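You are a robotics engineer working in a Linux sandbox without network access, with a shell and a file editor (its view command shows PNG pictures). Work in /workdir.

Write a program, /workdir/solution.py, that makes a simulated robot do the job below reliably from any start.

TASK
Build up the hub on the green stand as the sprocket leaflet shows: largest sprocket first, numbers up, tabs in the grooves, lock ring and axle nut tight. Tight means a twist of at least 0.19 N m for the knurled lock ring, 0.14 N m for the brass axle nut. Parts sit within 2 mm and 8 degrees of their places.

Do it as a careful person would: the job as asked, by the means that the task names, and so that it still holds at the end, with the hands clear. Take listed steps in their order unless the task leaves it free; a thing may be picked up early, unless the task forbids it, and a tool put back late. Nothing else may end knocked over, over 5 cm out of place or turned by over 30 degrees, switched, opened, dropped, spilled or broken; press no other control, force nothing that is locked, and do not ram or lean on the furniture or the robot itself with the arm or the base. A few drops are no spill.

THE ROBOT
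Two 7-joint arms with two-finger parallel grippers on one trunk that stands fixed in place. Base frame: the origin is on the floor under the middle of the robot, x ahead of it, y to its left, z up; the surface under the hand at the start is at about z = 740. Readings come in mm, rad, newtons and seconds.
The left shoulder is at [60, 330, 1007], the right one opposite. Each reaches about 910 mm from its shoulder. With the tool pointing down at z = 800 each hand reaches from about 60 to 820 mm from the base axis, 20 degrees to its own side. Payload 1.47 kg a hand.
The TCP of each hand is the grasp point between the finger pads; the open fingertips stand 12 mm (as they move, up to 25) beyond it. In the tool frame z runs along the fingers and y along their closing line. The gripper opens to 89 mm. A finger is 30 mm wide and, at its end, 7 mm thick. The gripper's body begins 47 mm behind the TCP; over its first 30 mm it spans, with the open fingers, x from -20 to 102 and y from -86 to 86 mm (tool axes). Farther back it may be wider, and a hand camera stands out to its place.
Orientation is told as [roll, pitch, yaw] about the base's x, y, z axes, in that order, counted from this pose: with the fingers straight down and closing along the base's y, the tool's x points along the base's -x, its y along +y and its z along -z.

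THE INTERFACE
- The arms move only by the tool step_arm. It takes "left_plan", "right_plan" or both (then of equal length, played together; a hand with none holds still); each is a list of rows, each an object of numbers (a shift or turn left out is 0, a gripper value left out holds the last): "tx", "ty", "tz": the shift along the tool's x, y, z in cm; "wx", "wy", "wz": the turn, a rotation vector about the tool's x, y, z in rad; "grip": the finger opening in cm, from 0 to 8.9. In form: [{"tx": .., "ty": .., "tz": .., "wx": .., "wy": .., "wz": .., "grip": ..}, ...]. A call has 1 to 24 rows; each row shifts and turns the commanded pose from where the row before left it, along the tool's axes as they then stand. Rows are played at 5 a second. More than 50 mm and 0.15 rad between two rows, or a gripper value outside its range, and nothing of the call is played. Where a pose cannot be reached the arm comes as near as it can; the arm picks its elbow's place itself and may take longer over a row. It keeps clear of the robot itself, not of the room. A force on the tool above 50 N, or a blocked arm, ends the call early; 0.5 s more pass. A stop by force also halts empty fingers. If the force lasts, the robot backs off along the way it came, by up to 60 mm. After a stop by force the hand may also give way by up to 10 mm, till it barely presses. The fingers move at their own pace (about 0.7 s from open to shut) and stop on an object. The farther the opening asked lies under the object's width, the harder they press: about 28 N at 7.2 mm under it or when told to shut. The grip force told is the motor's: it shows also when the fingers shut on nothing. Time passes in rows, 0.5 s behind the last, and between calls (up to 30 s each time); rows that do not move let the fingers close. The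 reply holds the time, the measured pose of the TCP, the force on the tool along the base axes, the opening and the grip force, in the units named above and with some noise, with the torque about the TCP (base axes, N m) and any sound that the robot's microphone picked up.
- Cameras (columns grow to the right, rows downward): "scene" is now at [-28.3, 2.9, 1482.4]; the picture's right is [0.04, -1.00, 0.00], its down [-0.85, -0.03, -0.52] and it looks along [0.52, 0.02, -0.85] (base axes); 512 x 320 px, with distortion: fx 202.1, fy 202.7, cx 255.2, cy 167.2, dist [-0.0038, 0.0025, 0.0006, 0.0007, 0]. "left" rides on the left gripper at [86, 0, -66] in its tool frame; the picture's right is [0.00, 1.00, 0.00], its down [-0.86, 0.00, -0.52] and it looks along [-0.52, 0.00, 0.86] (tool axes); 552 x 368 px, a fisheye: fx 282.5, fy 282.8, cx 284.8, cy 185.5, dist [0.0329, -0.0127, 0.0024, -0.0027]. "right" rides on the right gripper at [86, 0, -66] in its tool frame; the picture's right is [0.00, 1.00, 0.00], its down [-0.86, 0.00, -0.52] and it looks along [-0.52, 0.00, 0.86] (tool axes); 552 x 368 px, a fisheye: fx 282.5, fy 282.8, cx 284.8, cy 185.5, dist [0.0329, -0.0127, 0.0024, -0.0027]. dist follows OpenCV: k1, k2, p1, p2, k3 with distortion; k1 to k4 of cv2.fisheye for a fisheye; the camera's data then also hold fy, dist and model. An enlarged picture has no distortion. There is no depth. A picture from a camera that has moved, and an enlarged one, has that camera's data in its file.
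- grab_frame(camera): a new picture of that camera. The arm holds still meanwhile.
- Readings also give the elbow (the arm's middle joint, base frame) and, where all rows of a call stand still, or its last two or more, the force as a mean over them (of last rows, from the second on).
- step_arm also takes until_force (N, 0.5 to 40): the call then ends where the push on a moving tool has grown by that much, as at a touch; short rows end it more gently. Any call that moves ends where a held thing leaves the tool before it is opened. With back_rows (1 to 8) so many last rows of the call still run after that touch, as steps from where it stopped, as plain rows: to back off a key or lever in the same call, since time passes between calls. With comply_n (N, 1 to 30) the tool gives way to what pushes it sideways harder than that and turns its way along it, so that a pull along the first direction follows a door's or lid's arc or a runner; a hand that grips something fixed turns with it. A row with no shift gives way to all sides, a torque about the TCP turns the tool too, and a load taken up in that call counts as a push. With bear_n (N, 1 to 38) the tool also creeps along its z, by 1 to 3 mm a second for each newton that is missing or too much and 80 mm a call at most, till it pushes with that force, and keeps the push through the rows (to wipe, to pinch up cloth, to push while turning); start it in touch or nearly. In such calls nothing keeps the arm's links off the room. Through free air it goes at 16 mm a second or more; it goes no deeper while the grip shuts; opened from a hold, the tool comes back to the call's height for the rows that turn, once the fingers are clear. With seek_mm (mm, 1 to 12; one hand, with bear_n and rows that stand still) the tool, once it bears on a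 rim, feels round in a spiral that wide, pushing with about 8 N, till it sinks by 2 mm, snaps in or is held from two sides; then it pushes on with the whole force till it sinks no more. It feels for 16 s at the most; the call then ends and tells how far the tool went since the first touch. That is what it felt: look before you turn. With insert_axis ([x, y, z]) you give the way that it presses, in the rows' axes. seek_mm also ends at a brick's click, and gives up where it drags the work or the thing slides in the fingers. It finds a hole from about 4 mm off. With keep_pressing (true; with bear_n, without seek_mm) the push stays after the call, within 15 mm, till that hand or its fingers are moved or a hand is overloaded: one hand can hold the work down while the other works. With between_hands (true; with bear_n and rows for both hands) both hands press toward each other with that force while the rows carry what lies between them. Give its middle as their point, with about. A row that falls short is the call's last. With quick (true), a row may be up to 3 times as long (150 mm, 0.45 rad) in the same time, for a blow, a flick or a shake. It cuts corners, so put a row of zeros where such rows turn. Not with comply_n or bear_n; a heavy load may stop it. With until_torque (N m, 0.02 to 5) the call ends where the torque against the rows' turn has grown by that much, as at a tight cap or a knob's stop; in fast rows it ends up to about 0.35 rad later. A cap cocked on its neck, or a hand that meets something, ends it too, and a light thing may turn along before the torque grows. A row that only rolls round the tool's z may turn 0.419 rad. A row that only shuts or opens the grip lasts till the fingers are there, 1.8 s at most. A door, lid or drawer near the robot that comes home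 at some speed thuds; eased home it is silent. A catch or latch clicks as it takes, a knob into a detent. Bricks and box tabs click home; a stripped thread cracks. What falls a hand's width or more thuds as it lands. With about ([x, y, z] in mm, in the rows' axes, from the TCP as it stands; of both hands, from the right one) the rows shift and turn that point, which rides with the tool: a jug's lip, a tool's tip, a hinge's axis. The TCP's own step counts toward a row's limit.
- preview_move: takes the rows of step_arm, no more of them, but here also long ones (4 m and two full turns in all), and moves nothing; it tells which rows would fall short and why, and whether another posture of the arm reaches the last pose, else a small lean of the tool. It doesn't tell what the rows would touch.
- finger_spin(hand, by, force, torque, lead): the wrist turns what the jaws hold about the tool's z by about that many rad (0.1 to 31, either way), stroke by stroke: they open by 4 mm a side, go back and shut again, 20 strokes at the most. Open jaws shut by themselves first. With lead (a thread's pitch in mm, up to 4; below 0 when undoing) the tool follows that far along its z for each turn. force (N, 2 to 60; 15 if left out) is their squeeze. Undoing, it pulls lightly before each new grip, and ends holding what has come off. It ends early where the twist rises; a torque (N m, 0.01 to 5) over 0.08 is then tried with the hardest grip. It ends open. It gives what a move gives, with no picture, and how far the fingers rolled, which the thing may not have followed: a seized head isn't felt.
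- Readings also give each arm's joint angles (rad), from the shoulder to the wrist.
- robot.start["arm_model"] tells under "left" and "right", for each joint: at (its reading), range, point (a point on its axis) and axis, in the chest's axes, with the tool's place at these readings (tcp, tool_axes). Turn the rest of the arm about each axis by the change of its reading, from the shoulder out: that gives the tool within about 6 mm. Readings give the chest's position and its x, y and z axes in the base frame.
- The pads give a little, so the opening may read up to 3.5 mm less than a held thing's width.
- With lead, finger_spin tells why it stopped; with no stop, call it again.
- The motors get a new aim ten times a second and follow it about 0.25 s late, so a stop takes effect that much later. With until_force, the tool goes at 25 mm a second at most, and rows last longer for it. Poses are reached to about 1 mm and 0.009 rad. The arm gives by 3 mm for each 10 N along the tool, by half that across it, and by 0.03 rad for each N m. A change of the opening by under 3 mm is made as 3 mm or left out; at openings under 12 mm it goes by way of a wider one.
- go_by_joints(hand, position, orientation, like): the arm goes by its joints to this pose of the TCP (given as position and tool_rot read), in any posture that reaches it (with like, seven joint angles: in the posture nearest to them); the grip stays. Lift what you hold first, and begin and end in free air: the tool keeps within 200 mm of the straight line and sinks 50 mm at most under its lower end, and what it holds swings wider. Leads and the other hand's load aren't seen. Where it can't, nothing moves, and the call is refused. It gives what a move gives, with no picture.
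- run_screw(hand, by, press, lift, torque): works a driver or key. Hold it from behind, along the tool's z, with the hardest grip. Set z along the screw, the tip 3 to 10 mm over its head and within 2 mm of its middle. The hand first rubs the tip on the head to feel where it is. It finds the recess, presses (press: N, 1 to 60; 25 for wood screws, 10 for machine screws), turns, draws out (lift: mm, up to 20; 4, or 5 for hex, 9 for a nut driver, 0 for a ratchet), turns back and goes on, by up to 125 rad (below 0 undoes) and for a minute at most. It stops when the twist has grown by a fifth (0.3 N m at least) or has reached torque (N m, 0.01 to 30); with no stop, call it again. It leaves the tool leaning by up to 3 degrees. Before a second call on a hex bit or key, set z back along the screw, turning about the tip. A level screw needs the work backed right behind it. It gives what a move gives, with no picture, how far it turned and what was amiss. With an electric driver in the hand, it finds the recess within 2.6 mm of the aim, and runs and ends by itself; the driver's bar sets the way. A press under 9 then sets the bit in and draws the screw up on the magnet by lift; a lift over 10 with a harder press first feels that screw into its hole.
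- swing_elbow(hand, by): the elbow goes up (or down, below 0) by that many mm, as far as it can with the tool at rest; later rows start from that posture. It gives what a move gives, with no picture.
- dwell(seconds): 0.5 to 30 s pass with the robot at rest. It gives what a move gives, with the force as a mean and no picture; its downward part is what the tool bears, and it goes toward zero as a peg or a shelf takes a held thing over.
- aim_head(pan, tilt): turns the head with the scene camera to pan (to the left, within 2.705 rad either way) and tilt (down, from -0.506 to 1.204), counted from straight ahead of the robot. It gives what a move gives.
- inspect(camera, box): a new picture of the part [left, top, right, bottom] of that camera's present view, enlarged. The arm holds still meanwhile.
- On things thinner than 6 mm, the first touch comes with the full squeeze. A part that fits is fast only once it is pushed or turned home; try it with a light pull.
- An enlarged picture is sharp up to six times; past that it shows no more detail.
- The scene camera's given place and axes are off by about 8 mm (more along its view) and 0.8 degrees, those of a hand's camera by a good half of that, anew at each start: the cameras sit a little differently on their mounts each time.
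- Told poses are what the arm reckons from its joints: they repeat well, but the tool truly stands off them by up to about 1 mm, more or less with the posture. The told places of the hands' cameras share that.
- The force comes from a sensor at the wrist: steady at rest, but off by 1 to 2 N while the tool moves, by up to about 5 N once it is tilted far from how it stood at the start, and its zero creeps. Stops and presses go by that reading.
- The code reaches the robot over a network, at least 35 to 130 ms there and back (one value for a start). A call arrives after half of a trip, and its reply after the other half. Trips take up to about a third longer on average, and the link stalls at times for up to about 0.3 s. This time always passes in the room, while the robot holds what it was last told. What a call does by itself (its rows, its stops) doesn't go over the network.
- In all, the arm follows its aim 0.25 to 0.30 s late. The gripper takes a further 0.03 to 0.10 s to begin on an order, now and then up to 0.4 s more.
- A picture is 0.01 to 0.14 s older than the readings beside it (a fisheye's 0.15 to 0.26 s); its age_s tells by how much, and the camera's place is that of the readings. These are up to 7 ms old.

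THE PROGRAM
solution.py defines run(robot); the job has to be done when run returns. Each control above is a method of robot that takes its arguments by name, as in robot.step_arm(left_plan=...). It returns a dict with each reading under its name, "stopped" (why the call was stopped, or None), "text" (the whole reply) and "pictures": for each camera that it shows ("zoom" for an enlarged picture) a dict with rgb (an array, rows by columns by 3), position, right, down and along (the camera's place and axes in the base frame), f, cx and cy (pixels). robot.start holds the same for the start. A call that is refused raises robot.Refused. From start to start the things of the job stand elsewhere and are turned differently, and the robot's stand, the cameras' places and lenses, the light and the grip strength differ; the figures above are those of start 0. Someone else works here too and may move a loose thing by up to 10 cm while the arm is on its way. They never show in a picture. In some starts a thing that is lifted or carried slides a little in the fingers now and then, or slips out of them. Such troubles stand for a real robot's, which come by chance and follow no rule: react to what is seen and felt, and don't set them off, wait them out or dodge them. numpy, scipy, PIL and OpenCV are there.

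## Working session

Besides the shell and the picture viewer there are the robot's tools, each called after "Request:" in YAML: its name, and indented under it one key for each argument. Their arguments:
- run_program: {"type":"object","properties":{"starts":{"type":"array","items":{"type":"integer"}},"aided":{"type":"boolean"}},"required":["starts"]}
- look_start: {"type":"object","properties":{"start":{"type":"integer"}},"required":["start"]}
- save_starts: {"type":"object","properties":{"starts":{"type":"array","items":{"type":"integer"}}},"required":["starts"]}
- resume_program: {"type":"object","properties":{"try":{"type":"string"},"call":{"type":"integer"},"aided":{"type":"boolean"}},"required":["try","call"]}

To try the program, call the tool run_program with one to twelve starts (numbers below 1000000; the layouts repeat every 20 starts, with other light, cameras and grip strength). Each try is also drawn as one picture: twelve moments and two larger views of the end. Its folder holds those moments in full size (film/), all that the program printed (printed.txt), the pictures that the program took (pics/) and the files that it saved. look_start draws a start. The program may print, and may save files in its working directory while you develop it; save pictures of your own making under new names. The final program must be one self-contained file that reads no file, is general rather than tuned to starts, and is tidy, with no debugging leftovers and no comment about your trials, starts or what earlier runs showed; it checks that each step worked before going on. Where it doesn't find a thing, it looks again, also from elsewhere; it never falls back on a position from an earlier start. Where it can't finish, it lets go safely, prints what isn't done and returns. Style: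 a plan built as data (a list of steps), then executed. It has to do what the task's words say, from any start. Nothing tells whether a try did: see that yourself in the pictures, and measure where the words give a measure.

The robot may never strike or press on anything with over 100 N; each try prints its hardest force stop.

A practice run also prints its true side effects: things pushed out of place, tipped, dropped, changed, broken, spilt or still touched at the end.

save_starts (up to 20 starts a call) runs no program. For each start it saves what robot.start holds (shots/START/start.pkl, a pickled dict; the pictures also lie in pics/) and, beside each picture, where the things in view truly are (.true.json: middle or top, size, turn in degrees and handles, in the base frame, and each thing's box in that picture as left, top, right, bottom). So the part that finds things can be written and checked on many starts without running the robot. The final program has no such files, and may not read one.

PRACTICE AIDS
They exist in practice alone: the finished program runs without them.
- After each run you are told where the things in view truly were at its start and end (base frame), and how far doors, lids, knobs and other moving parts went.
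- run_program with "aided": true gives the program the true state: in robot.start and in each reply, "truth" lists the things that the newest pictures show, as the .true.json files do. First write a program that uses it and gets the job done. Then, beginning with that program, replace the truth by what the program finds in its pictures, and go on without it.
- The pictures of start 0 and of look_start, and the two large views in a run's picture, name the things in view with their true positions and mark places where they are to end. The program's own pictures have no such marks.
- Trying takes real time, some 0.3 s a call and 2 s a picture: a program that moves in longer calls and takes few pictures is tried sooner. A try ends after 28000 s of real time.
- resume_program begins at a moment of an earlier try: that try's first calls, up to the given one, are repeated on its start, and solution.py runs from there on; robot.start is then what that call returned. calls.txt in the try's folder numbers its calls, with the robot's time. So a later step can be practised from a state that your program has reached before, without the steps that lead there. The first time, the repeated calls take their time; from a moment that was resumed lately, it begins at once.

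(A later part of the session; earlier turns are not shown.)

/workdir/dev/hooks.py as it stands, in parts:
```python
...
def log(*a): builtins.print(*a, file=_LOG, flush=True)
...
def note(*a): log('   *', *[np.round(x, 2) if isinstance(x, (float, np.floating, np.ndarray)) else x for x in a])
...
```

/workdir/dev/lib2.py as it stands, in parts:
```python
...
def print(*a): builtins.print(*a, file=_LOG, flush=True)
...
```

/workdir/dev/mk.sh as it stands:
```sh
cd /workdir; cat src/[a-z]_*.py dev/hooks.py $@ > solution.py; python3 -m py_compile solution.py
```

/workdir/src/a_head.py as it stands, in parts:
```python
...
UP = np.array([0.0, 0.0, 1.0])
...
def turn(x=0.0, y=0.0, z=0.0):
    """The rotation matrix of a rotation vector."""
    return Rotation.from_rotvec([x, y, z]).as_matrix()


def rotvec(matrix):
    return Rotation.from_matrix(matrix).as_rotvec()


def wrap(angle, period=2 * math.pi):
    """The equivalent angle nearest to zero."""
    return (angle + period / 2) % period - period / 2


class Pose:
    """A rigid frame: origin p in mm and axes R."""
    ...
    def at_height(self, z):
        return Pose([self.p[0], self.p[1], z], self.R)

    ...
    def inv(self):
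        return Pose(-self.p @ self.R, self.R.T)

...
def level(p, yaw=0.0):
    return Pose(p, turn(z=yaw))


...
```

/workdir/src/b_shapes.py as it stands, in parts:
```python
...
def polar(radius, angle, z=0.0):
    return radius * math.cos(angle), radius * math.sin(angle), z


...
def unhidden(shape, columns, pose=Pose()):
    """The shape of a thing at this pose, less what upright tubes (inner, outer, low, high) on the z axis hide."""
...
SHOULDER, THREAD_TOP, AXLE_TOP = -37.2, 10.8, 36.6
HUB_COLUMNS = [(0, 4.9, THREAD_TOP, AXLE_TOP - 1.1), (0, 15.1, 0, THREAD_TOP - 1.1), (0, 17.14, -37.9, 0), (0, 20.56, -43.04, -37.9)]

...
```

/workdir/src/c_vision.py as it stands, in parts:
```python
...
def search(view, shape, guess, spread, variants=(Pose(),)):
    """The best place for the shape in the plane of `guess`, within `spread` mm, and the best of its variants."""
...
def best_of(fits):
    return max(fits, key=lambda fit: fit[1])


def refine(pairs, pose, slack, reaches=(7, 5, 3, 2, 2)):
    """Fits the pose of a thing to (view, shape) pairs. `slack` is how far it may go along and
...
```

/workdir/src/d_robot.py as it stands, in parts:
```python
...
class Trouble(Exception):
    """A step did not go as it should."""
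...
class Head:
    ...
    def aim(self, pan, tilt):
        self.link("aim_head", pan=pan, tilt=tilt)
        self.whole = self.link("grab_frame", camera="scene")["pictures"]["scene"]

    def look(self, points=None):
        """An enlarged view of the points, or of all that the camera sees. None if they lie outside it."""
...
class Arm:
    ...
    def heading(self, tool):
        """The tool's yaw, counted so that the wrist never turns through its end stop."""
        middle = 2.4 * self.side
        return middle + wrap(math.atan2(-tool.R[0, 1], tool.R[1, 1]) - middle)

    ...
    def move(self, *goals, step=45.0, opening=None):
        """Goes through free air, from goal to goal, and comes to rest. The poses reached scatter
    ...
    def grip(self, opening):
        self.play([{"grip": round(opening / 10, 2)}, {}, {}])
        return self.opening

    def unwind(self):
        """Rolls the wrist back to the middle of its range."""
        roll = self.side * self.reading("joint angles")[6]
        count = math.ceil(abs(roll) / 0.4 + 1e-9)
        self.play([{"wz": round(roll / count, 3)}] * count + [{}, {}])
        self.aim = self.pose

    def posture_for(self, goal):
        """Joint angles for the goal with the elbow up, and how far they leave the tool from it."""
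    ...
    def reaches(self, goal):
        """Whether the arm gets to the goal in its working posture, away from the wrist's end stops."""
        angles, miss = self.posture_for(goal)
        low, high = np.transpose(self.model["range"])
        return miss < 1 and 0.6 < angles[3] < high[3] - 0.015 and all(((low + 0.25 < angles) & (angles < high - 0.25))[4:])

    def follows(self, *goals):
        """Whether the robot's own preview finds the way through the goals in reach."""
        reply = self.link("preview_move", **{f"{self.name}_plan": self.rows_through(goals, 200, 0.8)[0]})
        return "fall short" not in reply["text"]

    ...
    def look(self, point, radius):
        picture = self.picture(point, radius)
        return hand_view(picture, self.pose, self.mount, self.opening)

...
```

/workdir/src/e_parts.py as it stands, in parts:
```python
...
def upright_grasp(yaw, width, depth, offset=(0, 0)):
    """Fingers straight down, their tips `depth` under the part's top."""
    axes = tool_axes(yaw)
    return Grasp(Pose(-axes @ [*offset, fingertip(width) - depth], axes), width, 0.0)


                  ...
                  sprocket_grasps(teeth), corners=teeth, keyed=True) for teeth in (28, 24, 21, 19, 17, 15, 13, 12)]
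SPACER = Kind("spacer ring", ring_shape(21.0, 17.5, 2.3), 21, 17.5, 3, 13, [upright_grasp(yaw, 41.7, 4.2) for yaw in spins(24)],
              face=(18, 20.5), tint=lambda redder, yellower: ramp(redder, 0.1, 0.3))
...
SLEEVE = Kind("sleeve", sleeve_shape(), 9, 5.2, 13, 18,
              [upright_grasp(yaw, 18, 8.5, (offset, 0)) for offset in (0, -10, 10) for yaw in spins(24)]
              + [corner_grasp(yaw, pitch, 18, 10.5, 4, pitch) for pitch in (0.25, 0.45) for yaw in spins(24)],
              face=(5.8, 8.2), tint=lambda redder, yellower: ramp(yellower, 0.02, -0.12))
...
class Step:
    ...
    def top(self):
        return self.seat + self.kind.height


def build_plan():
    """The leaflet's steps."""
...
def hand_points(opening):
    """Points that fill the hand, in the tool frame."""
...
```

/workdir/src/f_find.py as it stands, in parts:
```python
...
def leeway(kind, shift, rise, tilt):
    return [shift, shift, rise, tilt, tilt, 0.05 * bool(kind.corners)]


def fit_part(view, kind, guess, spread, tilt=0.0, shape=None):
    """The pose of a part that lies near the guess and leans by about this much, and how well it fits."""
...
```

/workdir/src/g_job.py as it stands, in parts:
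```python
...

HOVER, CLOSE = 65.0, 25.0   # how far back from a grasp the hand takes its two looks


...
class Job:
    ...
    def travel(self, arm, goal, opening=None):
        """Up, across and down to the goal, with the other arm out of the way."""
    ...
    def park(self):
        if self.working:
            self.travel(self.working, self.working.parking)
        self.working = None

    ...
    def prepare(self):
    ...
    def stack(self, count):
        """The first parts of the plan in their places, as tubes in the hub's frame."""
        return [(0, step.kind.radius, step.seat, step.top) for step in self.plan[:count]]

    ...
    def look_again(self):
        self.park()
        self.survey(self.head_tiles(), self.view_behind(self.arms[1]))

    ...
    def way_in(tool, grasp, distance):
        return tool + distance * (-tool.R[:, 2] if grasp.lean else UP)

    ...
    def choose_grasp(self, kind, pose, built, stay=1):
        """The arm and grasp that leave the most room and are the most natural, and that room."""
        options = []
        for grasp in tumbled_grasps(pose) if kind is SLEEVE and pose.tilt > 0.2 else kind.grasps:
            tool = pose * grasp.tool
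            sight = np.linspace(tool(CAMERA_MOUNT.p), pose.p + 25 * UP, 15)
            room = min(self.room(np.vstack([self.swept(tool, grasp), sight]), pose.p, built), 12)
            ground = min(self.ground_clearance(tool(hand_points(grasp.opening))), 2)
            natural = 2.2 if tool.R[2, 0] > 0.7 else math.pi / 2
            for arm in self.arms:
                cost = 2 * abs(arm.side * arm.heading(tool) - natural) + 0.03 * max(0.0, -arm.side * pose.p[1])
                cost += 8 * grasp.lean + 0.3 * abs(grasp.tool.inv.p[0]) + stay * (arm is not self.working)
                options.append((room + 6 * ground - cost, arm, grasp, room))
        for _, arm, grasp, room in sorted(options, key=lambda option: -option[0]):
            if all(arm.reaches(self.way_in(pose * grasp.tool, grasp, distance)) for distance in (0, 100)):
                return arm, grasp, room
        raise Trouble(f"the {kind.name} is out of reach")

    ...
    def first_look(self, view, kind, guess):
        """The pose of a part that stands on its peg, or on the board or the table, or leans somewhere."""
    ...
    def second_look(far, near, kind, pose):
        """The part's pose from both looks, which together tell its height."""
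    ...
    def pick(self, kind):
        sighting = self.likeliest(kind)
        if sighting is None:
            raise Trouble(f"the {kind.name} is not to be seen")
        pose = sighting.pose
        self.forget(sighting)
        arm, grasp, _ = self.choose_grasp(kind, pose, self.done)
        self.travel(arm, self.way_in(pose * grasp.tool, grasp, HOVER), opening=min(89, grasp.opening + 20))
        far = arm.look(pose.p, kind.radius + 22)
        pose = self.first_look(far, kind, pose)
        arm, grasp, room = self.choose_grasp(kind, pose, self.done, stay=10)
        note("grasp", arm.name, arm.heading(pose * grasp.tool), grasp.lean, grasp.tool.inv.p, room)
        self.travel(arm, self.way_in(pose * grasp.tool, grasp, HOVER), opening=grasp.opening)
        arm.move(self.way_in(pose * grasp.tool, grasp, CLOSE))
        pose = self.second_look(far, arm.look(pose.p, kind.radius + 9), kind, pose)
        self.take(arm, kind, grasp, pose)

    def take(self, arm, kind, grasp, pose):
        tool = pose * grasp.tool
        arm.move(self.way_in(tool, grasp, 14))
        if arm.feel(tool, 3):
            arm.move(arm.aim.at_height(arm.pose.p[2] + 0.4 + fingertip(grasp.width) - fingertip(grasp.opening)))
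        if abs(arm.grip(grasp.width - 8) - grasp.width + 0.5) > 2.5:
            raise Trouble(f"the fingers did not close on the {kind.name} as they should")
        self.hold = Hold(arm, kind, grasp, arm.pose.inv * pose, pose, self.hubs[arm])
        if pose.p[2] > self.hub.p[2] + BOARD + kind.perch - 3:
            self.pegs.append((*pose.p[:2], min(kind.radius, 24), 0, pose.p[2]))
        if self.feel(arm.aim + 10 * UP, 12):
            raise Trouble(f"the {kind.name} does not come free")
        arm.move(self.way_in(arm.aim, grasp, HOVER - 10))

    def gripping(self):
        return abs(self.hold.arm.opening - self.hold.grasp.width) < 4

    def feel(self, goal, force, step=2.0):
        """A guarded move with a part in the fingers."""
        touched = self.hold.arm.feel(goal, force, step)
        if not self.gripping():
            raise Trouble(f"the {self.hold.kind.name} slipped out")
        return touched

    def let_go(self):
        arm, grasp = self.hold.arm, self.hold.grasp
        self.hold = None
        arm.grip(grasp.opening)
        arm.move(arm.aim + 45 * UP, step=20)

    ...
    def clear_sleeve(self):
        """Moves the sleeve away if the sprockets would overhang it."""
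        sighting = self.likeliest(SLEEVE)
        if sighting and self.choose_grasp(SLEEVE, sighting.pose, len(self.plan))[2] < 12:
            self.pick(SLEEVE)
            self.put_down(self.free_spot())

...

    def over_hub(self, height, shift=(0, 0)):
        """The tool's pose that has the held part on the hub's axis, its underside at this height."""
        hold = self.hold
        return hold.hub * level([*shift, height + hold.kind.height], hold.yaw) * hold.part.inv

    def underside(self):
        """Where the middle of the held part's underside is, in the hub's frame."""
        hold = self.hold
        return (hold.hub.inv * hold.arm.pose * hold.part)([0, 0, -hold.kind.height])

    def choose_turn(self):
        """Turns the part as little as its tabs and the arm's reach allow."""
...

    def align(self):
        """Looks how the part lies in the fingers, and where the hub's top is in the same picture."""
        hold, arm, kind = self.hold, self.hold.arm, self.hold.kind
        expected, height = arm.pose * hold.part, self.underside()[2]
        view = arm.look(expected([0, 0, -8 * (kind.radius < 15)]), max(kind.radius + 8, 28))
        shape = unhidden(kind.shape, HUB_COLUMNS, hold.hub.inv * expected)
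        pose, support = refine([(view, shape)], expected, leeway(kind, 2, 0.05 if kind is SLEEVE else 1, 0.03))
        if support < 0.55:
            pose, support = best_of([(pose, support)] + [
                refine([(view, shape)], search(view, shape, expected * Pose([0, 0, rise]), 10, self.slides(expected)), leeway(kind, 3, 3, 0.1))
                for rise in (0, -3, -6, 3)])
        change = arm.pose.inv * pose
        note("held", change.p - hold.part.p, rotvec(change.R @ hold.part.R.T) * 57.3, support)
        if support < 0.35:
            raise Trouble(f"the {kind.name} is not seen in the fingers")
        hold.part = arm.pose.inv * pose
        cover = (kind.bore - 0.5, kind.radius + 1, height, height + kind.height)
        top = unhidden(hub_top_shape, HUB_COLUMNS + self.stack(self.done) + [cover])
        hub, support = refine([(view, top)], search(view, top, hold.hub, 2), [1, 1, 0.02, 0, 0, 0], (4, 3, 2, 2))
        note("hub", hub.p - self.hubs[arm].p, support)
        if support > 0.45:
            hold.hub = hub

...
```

View /tmp/a.png

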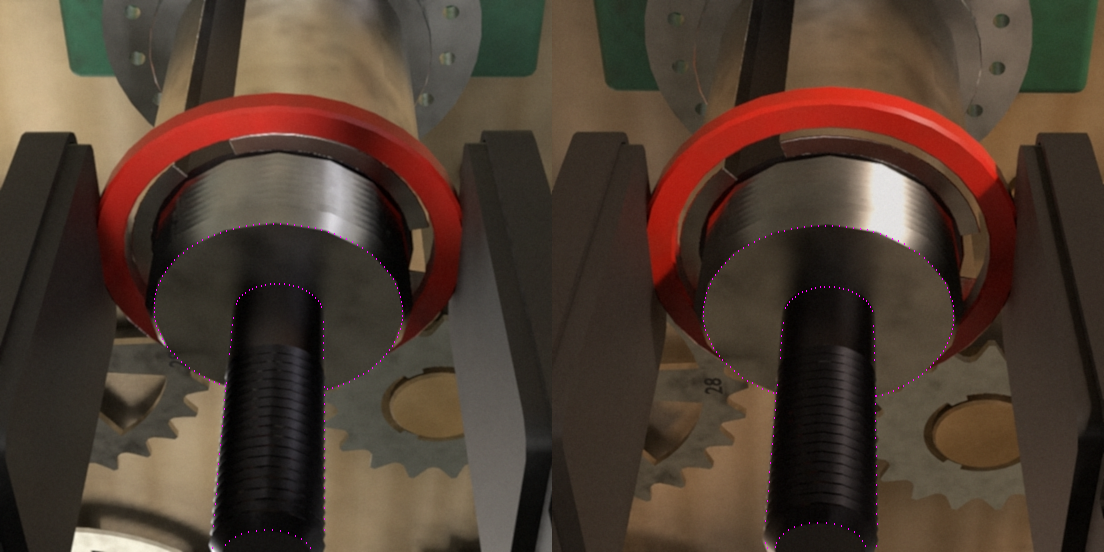

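```bash
cd /workdir && python3 - <<'E'
p='src/b_shapes.py'; s=open(p).read()
s=s.replace("(0, 15.1, 0, THREAD_TOP - 1.1)","(0, 13.6, 0, THREAD_TOP)"); open(p,'w').write(s)
p='src/e_parts.py'; s=open(p).read()
s=s.replace("21, 17.5, 3, 13, [upright_grasp(yaw, 41.7, 4.2)","21, 17.5, 2.85, 12.9, [upright_grasp(yaw, 41.7, 4.4)")
open(p,'w').write(s)
p='src/g_job.py'; s=open(p).read()

s=s.replace("""            if all(arm.reaches(self.way_in(pose * grasp.tool, grasp, distance)) for distance in (0, 100)):
                return arm, grasp, room""","""            way = [self.way_in(pose * grasp.tool, grasp, distance) for distance in (150, 0)]
            if all(map(arm.reaches, way)) and (arm.posture_for(way[1])[0][3] < 3.05 or arm.follows(*way)):
                return arm, grasp, room""")

old=s[s.index("        pose = self.first_look(far, kind, pose)\n"):s.index("    def take(")]
new='''        self.close_in(kind, self.first_look(far, kind, pose), far)

    def close_in(self, kind, pose, far):
        """Picks up a part that has been seen once."""
        arm, grasp, room = self.choose_grasp(kind, pose, self.done, stay=10)
        note("grasp", arm.name, arm.heading(pose * grasp.tool), grasp.lean, grasp.tool.inv.p, room)
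        self.travel(arm, self.way_in(pose * grasp.tool, grasp, HOVER), opening=grasp.opening)
        arm.move(self.way_in(pose * grasp.tool, grasp, CLOSE))
        self.take(arm, kind, grasp, self.second_look(far, arm.look(pose.p, kind.radius + 9), kind, pose))

'''
s=s.replace(old,new)

old=s[s.index("    def over_hub("):s.index("    def underside(")]
new='''    def over_hub(self, height, shift=(0, 0), twist=0.0):
        """The tool's pose that has the held part on the hub's axis, its underside at this height."""
        hold = self.hold
        return hold.hub * level([*shift, height + hold.kind.height], hold.yaw + twist) * hold.part.inv

'''
s=s.replace(old,new)

old=s[s.index("    def align("):]
new='''    def look_at_held(self):
        """Looks how the part lies in the fingers. Returns the view and what it shows of the hub's top."""
        hold, arm, kind = self.hold, self.hold.arm, self.hold.kind
        expected, height = arm.pose * hold.part, self.underside()[2]
        view = arm.look(expected([0, 0, -8 * (kind.radius < 15)]), max(kind.radius + 8, 28))
        shape = unhidden(kind.shape, HUB_COLUMNS, hold.hub.inv * expected)
        pose, support = refine([(view, shape)], expected, leeway(kind, 2, 0.05 if kind is SLEEVE else 1, 0.03))
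        if support < 0.55:
            pose, support = best_of([(pose, support)] + [
                refine([(view, shape)], search(view, shape, expected * Pose([0, 0, rise]), 10, self.slides(expected)), leeway(kind, 3, 3, 0.1))
                for rise in (0, -3, -6, 3)])
        change = arm.pose.inv * pose
        note("held", change.p - hold.part.p, rotvec(change.R @ hold.part.R.T) * 57.3, support)
        if support < 0.35:
            raise Trouble(f"the {kind.name} is not seen in the fingers")
        hold.part = arm.pose.inv * pose
        cover = (kind.bore - 0.5, kind.radius + 1, height, height + kind.height)
        return view, unhidden(hub_top_shape, HUB_COLUMNS + self.stack(self.done) + [cover])

    def slides(self, pose):
        """How a part at this pose may have swung about the closing line of the fingers."""
        axis = pose.R.T @ self.hold.arm.pose.R[:, 1]
        return [Pose(R=turn(*angle * axis)) for angle in np.arange(-0.4, 0.41, 0.05)]

    def aim_at_hub(self, *looks):
        """Finds the hub's axis in the same pictures that showed the part."""
        hub, support = refine(looks, search(*looks[0], self.hold.hub, 2), [1, 1, 0.02, 0, 0, 0], (4, 3, 2, 2))
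        note("hub", hub.p - self.hubs[self.hold.arm].p, support)
        if support > 0.4:
            self.hold.hub = hub

    def offer(self, step):
        """Sets the held part on the mouth of its shaft, a little askew so that it cannot go on. The
        touch tells the height, and with that a picture tells just where the axis is."""
        hold, arm = self.hold, self.hold.arm
        self.choose_turn()
        self.travel(arm, self.over_hub(AXLE_TOP + 6))
        above = self.look_at_held()
        self.aim_at_hub(above)
        aside = (hold.hub.inv * arm.aim).R[:2, 1] * (2.2 if step.mouth == 0 else 3.5)
        askew = ((0, 0), 0.15) if step.kind.keyed else (aside, 0.0)
        if step.mouth < AXLE_TOP:
            arm.move(self.over_hub(AXLE_TOP + 6))
            if self.feel(self.over_hub(THREAD_TOP + 4), 3, step=4) or step.mouth == 0 and self.feel(self.over_hub(3), 3, step=1.5):
                raise Trouble(f"the {step.kind.name} does not pass the thread")
        arm.move(self.over_hub(step.mouth + 3, *askew))
        if not self.feel(self.over_hub(step.mouth - 4, *askew), GENTLE, CREEP):
            raise Trouble(f"the {step.kind.name} did not meet the hub")
        touching = self.look_at_held()
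        note("rim", self.underside())
        hold.hub = hold.hub + (self.underside()[2] - step.mouth) * UP
        self.aim_at_hub(touching, *([above] if step.mouth > 0 else []))

    def enter(self, step):
        """Brings the held part onto its shaft, pecking round the mouth till it goes on."""
        self.offer(step)
        arm = self.hold.arm
        facing = arm.heading(arm.aim) - self.hold.hub.yaw
        rings = [[polar(radius, facing + angle)[:2] for angle in np.radians([0, 180, 60, 240, 120, 300])] for radius in (0.5, 1.0)]
        for count, shift in enumerate(np.array([(0, 0), (0, 0), *rings[0], *rings[1]])):
            if count % 4 == 3:
                self.aim_at_hub(self.look_at_held())
            here = self.underside()
            arm.move(self.over_hub(here[2] + 1.5, here[:2], wrap(self.twist())), self.over_hub(here[2] + 1.5, shift))
            touched = self.feel(self.over_hub(max(step.seat - 1.5, step.mouth - 4), shift), GENTLE, CREEP)
            note("peck", shift, touched, self.underside())
            if self.underside()[2] < max(step.mouth - 1.9, step.seat + 0.5):
                return shift
        raise Trouble(f"the {step.kind.name} does not go onto the hub")

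    def twist(self):
        hold = self.hold
        return (hold.hub.inv * hold.arm.pose * hold.part).yaw - hold.yaw

    def slide_on(self, step):
        """Lowers the part till it or the fingers come to rest, easing it where it rubs."""
        shift = self.enter(step) / 2
        hold, arm = self.hold, self.hold.arm
        overhang = self.underside()[2] - (hold.hub.inv * arm.pose)(hand_points(hold.grasp.width))[:, 2].min()
        for _ in range(4):
            if self.underside()[2] < step.seat + max(overhang, 0) + 1:
                break
            self.feel(self.over_hub(step.seat - 0.5, shift), 2.5, step=1.2)
            shift = self.underside()[:2]
            note("down", self.underside(), step.seat, overhang)
        self.let_go()

    def screw_on(self, step):
        shift = self.enter(step) / 2
        self.feel(self.over_hub(step.seat - 1, shift), 3, step=1)
        note("thread", self.underside(), step.seat)
        arm, start = self.hold.arm, self.hold.arm.pose.p[2]
        turned = 0.0
        for _ in range(5):
            reply = self.link("finger_spin", hand=arm.name, by=31, torque=step.torque, lead=1.0)
            turned += reply["fingers rolled"]
            arm.unwind()
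            note("spun", turned / 6.283, self.underside())
            if reply["stopped"]:
                break
            arm.move(arm.aim.at_height(start - turned / (2 * math.pi)))
        self.let_go()

    def seen_on_hub(self, step):
        """The pose of the part wherever it has stayed on its shaft, or None; and the view of it."""
        arm, kind = self.working, step.kind
        hub, span = self.hubs[arm], step.mouth - step.seat
        view = arm.look(hub([0, 0, step.top + span / 2]), kind.radius + 8 + span / 3)

        def fit(rise, tilt):
            place = Pose([0, 0, step.top + rise])
            shape = unhidden(kind.shape, HUB_COLUMNS, place)
            return refine([(view, shape)], fit_part(view, kind, hub * place, 2, tilt, shape)[0], leeway(kind, 1, 1, 0.1), (3, 2, 2))

        pose, support = fit(0, 0)
        if support < 0.6:
            pose, support = best_of([(pose, support)] + [fit(rise, tilt) for rise in np.arange(2, span + 13, 4) for tilt in (0, 0.2)])
        note("seat", kind.name, (hub.inv * pose).p - [0, 0, step.top], pose.tilt * 57.3, (hub.inv * pose).yaw * 57.3, support)
        return pose if support > 0.4 else None, view

    def is_home(self, step, pose):
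        place = self.hubs[self.working].inv * pose
        askew = step.kind.keyed and abs(wrap(place.yaw, 2 * math.pi / 3)) > 0.08
        return abs(place.p[2] - step.top) < 2 and place.tilt < 0.05 and not askew

    def fit(self, step):
        """Carries out one step of the plan and checks it, trying again where it goes wrong."""
        for _ in range(6):
            try:
                if not self.hold:
                    self.pick(step.kind)
                (self.screw_on if step.torque else self.slide_on)(step)
                pose, view = self.seen_on_hub(step)
                if pose is None:
                    raise Trouble(f"the {step.kind.name} is not on the hub")
                if self.is_home(step, pose):
                    return True
                note("TROUBLE not home")
                if step.torque:
                    return True
                self.close_in(step.kind, pose, view)
            except Trouble as trouble:
                note("TROUBLE", trouble)
                self.recover()
        return False

    def recover(self):
        if self.hold and self.gripping():
            self.hold.arm.move(self.hold.arm.aim + 45 * UP, step=10)
            return
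        self.hold = None
        arm = self.working
        arm.grip(min(89, arm.opening + 14))
        arm.move(arm.aim + 45 * UP, step=20)
        self.look_again()

    def carry_out(self):
        self.prepare()
        try:
            self.clear_sleeve()
        except Trouble as trouble:
            note("TROUBLE", trouble)
            self.recover()
        for step in self.plan:
            note("=====", self.done, step.kind.name)
            if not self.fit(step):
                print("gave up at", step.kind.name)
                break
            self.done += 1
        self.park()


def run(robot):
    Job(robot, build_plan()).carry_out()
'''
s=s.replace(old,new)
s=s.replace("HOVER, CLOSE = 65.0, 25.0   # how far back from a grasp the hand takes its two looks","HOVER, CLOSE = 65.0, 25.0   # how far back from a grasp the hand takes its two looks\nGENTLE, CREEP = 1.2, 0.4    # N and mm a row: a touch that does not swing a thin part in the fingers")
open(p,'w').write(s)
E
sh dev/mk.sh
cat > dev/sum.sh <<'E'
for d in "$@"; do echo "## $d"; grep '\*' $d/log.txt | grep -E '=====|hub \[[ -]*[0-9]\.|rim|peck|down|seat|TROUBLE|spun|thread' | cut -c6-140 | sed -E 's/  +/ /g; s/\[ /[/g; s/ \]/]/g; s/seat [a-z0-9 -]*\[/seat [/; s/True/T/; s/False/F/; s/-tooth sprocket/T/' | awk '/=====/{printf "\n%s %s: ",$2,$3; next} {printf "%s | ",$0}'; echo; done
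E
```

```text
(no output)
```

Request:
run_program:
  starts: [0,1,2,3]
  aided: true

```text
start 0: the program ran to its end; ended at 1390 s after 897 calls; force stops 0; side effects: cs is still touched; picture: runs/028_start0/film.png
truly, at the start (base frame, mm): spoke guard middle [518.0, 270.0, 762.0], turned -90.0 degrees; twenty-eight-tooth sprocket middle [522.0, 120.0, 762.0], turned -90.0 degrees; spacer ring middle [302.0, 181.0, 760.0], turned -90.0 degrees; twenty-four-tooth sprocket middle [525.0, -340.0, 762.0], turned -90.0 degrees; spacer ring middle [308.0, 111.0, 760.0], turned -90.0 degrees; twenty-one-tooth sprocket middle [360.0, 265.0, 762.0], turned -90.0 degrees; spacer ring middle [308.0, 41.0, 760.0], turned -90.0 degrees; nineteen-tooth sprocket middle [535.0, -210.0, 762.0], turned -90.0 degrees; spacer ring middle [308.0, -123.0, 760.0], turned -90.0 degrees; seventeen-tooth sprocket middle [395.0, 139.0, 762.0], turned -90.0 degrees; spacer ring middle [315.0, -191.0, 760.0], turned -90.0 degrees; fifteen-tooth sprocket middle [435.0, -191.0, 762.0], turned -90.0 degrees; spacer ring middle [318.0, -259.0, 760.0], turned -90.0 degrees; thirteen-tooth sprocket middle [312.0, -41.0, 762.0], turned -90.0 degrees; spacer ring middle [330.0, -327.0, 760.0], turned -90.0 degrees; twelve-tooth sprocket middle [418.0, -286.0, 762.0], turned -90.0 degrees
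truly, at the end (base frame, mm): spoke guard middle [434.0, -40.0, 838.0], turned -90.0 degrees; twenty-eight-tooth sprocket middle [434.0, -40.0, 840.0], turned -89.0 degrees; spacer ring middle [435.0, -40.0, 842.0], turned -90.0 degrees; twenty-four-tooth sprocket middle [434.0, -39.0, 845.0], turned -90.0 degrees; spacer ring middle [434.0, -40.0, 847.0], turned -90.0 degrees; twenty-one-tooth sprocket middle [434.0, -40.0, 850.0], turned -91.0 degrees; spacer ring middle [434.0, -41.0, 852.0], turned -90.0 degrees; nineteen-tooth sprocket middle [434.0, -39.0, 855.0], turned -89.0 degrees; spacer ring middle [434.0, -40.0, 857.0], turned -90.0 degrees; seventeen-tooth sprocket middle [434.0, -41.0, 859.0], turned -91.0 degrees; spacer ring middle [435.0, -40.0, 862.0], turned -90.0 degrees; fifteen-tooth sprocket middle [435.0, -41.0, 864.0], turned -90.0 degrees; spacer ring middle [434.0, -40.0, 867.0], turned -90.0 degrees; thirteen-tooth sprocket middle [280.0, -480.0, 1002.0], turned -138.0 degrees; spacer ring middle [330.0, -326.0, 760.0], turned -90.0 degrees; twelve-tooth sprocket middle [418.0, -286.0, 762.0], turned -90.0 degrees
gave up at 13-tooth sprocket

start 1: the program ran to its end; ended at 546 s after 318 calls; force stops 0; side effects: none; picture: runs/028_start1/film.png
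truly, at the start (base frame, mm): spoke guard middle [468.0, 370.0, 762.0], turned -90.0 degrees; twenty-eight-tooth sprocket middle [472.0, 220.0, 762.0], turned -90.0 degrees; spacer ring middle [252.0, 281.0, 760.0], turned -90.0 degrees; twenty-four-tooth sprocket middle [475.0, -240.0, 762.0], turned -90.0 degrees; spacer ring middle [258.0, 211.0, 760.0], turned -90.0 degrees; twenty-one-tooth sprocket middle [310.0, 365.0, 762.0], turned -90.0 degrees; spacer ring middle [258.0, 141.0, 760.0], turned -90.0 degrees; nineteen-tooth sprocket middle [485.0, -110.0, 762.0], turned -90.0 degrees; spacer ring middle [258.0, -23.0, 760.0], turned -90.0 degrees; seventeen-tooth sprocket middle [345.0, 239.0, 762.0], turned -90.0 degrees; spacer ring middle [265.0, -91.0, 760.0], turned -90.0 degrees; fifteen-tooth sprocket middle [385.0, -91.0, 762.0], turned -90.0 degrees; spacer ring middle [268.0, -159.0, 760.0], turned -90.0 degrees; thirteen-tooth sprocket middle [262.0, 59.0, 762.0], turned -90.0 degrees; spacer ring middle [280.0, -227.0, 760.0], turned -90.0 degrees; twelve-tooth sprocket middle [368.0, -186.0, 762.0], turned -90.0 degrees
truly, at the end (base frame, mm): spoke guard middle [385.0, 60.0, 838.0], turned -90.0 degrees; twenty-eight-tooth sprocket middle [385.0, 60.0, 840.0], turned -90.0 degrees; spacer ring middle [385.0, 59.0, 842.0], turned -90.0 degrees; twenty-four-tooth sprocket middle [385.0, 60.0, 845.0], turned -90.0 degrees; spacer ring middle [385.0, 59.0, 847.0], turned -90.0 degrees; twenty-one-tooth sprocket middle [311.0, 383.0, 762.0], turned -79.0 degrees; spacer ring middle [258.0, 141.0, 760.0], turned -90.0 degrees; nineteen-tooth sprocket middle [485.0, -110.0, 762.0], turned -90.0 degrees; spacer ring middle [258.0, -23.0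, 760.0], turned -90.0 degrees; seventeen-tooth sprocket middle [345.0, 239.0, 762.0], turned -90.0 degrees; spacer ring middle [265.0, -91.0, 760.0], turned -90.0 degrees; fifteen-tooth sprocket middle [385.0, -91.0, 762.0], turned -90.0 degrees; spacer ring middle [268.0, -159.0, 760.0], turned -90.0 degrees; thirteen-tooth sprocket middle [262.0, 59.0, 762.0], turned -90.0 degrees; spacer ring middle [280.0, -227.0, 760.0], turned -90.0 degrees; twelve-tooth sprocket middle [368.0, -186.0, 762.0], turned -90.0 degrees
gave up at 21-tooth sprocket

start 2: the program ran to its end; ended at 2035 s after 1273 calls; force stops 0; side effects: cs nut is still touched; picture: runs/028_start2/film.png
truly, at the start (base frame, mm): spoke guard middle [518.0, 320.0, 762.0], turned -90.0 degrees; twenty-eight-tooth sprocket middle [522.0, 170.0, 762.0], turned -90.0 degrees; spacer ring middle [302.0, 231.0, 760.0], turned -90.0 degrees; twenty-four-tooth sprocket middle [525.0, -290.0, 762.0], turned -90.0 degrees; spacer ring middle [308.0, 161.0, 760.0], turned -90.0 degrees; twenty-one-tooth sprocket middle [360.0, 315.0, 762.0], turned -90.0 degrees; spacer ring middle [308.0, 91.0, 760.0], turned -90.0 degrees; nineteen-tooth sprocket middle [535.0, -160.0, 762.0], turned -90.0 degrees; spacer ring middle [308.0, -73.0, 760.0], turned -90.0 degrees; seventeen-tooth sprocket middle [395.0, 189.0, 762.0], turned -90.0 degrees; spacer ring middle [315.0, -141.0, 760.0], turned -90.0 degrees; fifteen-tooth sprocket middle [435.0, -141.0, 762.0], turned -90.0 degrees; spacer ring middle [318.0, -209.0, 760.0], turned -90.0 degrees; thirteen-tooth sprocket middle [312.0, 9.0, 762.0], turned -90.0 degrees; spacer ring middle [330.0, -277.0, 760.0], turned -90.0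 degrees; twelve-tooth sprocket middle [418.0, -236.0, 762.0], turned -90.0 degrees
truly, at the end (base frame, mm): spoke guard middle [434.0, 10.0, 838.0], turned -90.0 degrees; twenty-eight-tooth sprocket middle [435.0, 10.0, 840.0], turned -90.0 degrees; spacer ring middle [435.0, 9.0, 842.0], turned -90.0 degrees; twenty-four-tooth sprocket middle [435.0, 10.0, 845.0], turned -90.0 degrees; spacer ring middle [435.0, 10.0, 847.0], turned -90.0 degrees; twenty-one-tooth sprocket middle [434.0, 10.0, 850.0], turned -89.0 degrees; spacer ring middle [434.0, 9.0, 852.0], turned -89.0 degrees; nineteen-tooth sprocket middle [434.0, 10.0, 855.0], turned -90.0 degrees; spacer ring middle [434.0, 9.0, 857.0], turned -90.0 degrees; seventeen-tooth sprocket middle [434.0, 9.0, 859.0], turned -90.0 degrees; spacer ring middle [434.0, 9.0, 862.0], turned -88.0 degrees; fifteen-tooth sprocket middle [435.0, 9.0, 864.0], turned -90.0 degrees; spacer ring middle [435.0, 9.0, 867.0], turned -90.0 degrees; thirteen-tooth sprocket middle [434.0, 9.0, 869.0], turned -90.0 degrees; spacer ring middle [434.0, 9.0, 872.0], turned -91.0 degrees; twelve-tooth sprocket middle [434.0, 9.0, 874.0], turned -90.0 degrees
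gave up at axle nut

start 3: the program ran to its end; ended at 1169 s after 704 calls; force stops 0; side effects: cs is still touched; picture: runs/028_start3/film.png
truly, at the start (base frame, mm): spoke guard middle [568.0, 270.0, 762.0], turned -90.0 degrees; twenty-eight-tooth sprocket middle [572.0, 120.0, 762.0], turned -90.0 degrees; spacer ring middle [352.0, 181.0, 760.0], turned -90.0 degrees; twenty-four-tooth sprocket middle [575.0, -340.0, 762.0], turned -90.0 degrees; spacer ring middle [358.0, 111.0, 760.0], turned -90.0 degrees; twenty-one-tooth sprocket middle [410.0, 265.0, 762.0], turned -90.0 degrees; spacer ring middle [358.0, 41.0, 760.0], turned -90.0 degrees; nineteen-tooth sprocket middle [585.0, -210.0, 762.0], turned -90.0 degrees; spacer ring middle [358.0, -123.0, 760.0], turned -90.0 degrees; seventeen-tooth sprocket middle [445.0, 139.0, 762.0], turned -90.0 degrees; spacer ring middle [365.0, -190.0, 760.0], turned -90.0 degrees; fifteen-tooth sprocket middle [485.0, -191.0, 762.0], turned -90.0 degrees; spacer ring middle [368.0, -258.0, 760.0], turned -90.0 degrees; thirteen-tooth sprocket middle [362.0, -41.0, 762.0], turned -90.0 degrees; spacer ring middle [380.0, -326.0, 760.0], turned -90.0 degrees; twelve-tooth sprocket middle [468.0, -286.0, 762.0], turned -90.0 degrees
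truly, at the end (base frame, mm): spoke guard middle [486.0, -40.0, 838.0], turned -84.0 degrees; twenty-eight-tooth sprocket middle [486.0, -40.0, 840.0], turned -89.0 degrees; spacer ring middle [486.0, -41.0, 842.0], turned -90.0 degrees; twenty-four-tooth sprocket middle [486.0, -40.0, 845.0], turned -90.0 degrees; spacer ring middle [486.0, -41.0, 847.0], turned -89.0 degrees; twenty-one-tooth sprocket middle [486.0, -40.0, 850.0], turned -90.0 degrees; spacer ring middle [486.0, -41.0, 852.0], turned -90.0 degrees; nineteen-tooth sprocket middle [486.0, -40.0, 855.0], turned -88.0 degrees; spacer ring middle [486.0, -40.0, 857.0], turned -90.0 degrees; seventeen-tooth sprocket middle [486.0, -41.0, 859.0], turned -88.0 degrees; spacer ring middle [486.0, -40.0, 862.0], turned -90.0 degrees; fifteen-tooth sprocket middle [278.0, -480.0, 1004.0], turned -133.0 degrees; spacer ring middle [368.0, -258.0, 760.0], turned -90.0 degrees; thirteen-tooth sprocket middle [362.0, -40.0, 762.0], turned -90.0 degrees; spacer ring middle [379.0, -326.0, 760.0], turned -90.0 degrees; twelve-tooth sprocket middle [468.0, -286.0, 762.0], turned -90.0 degrees
gave up at 15-tooth sprocket
```

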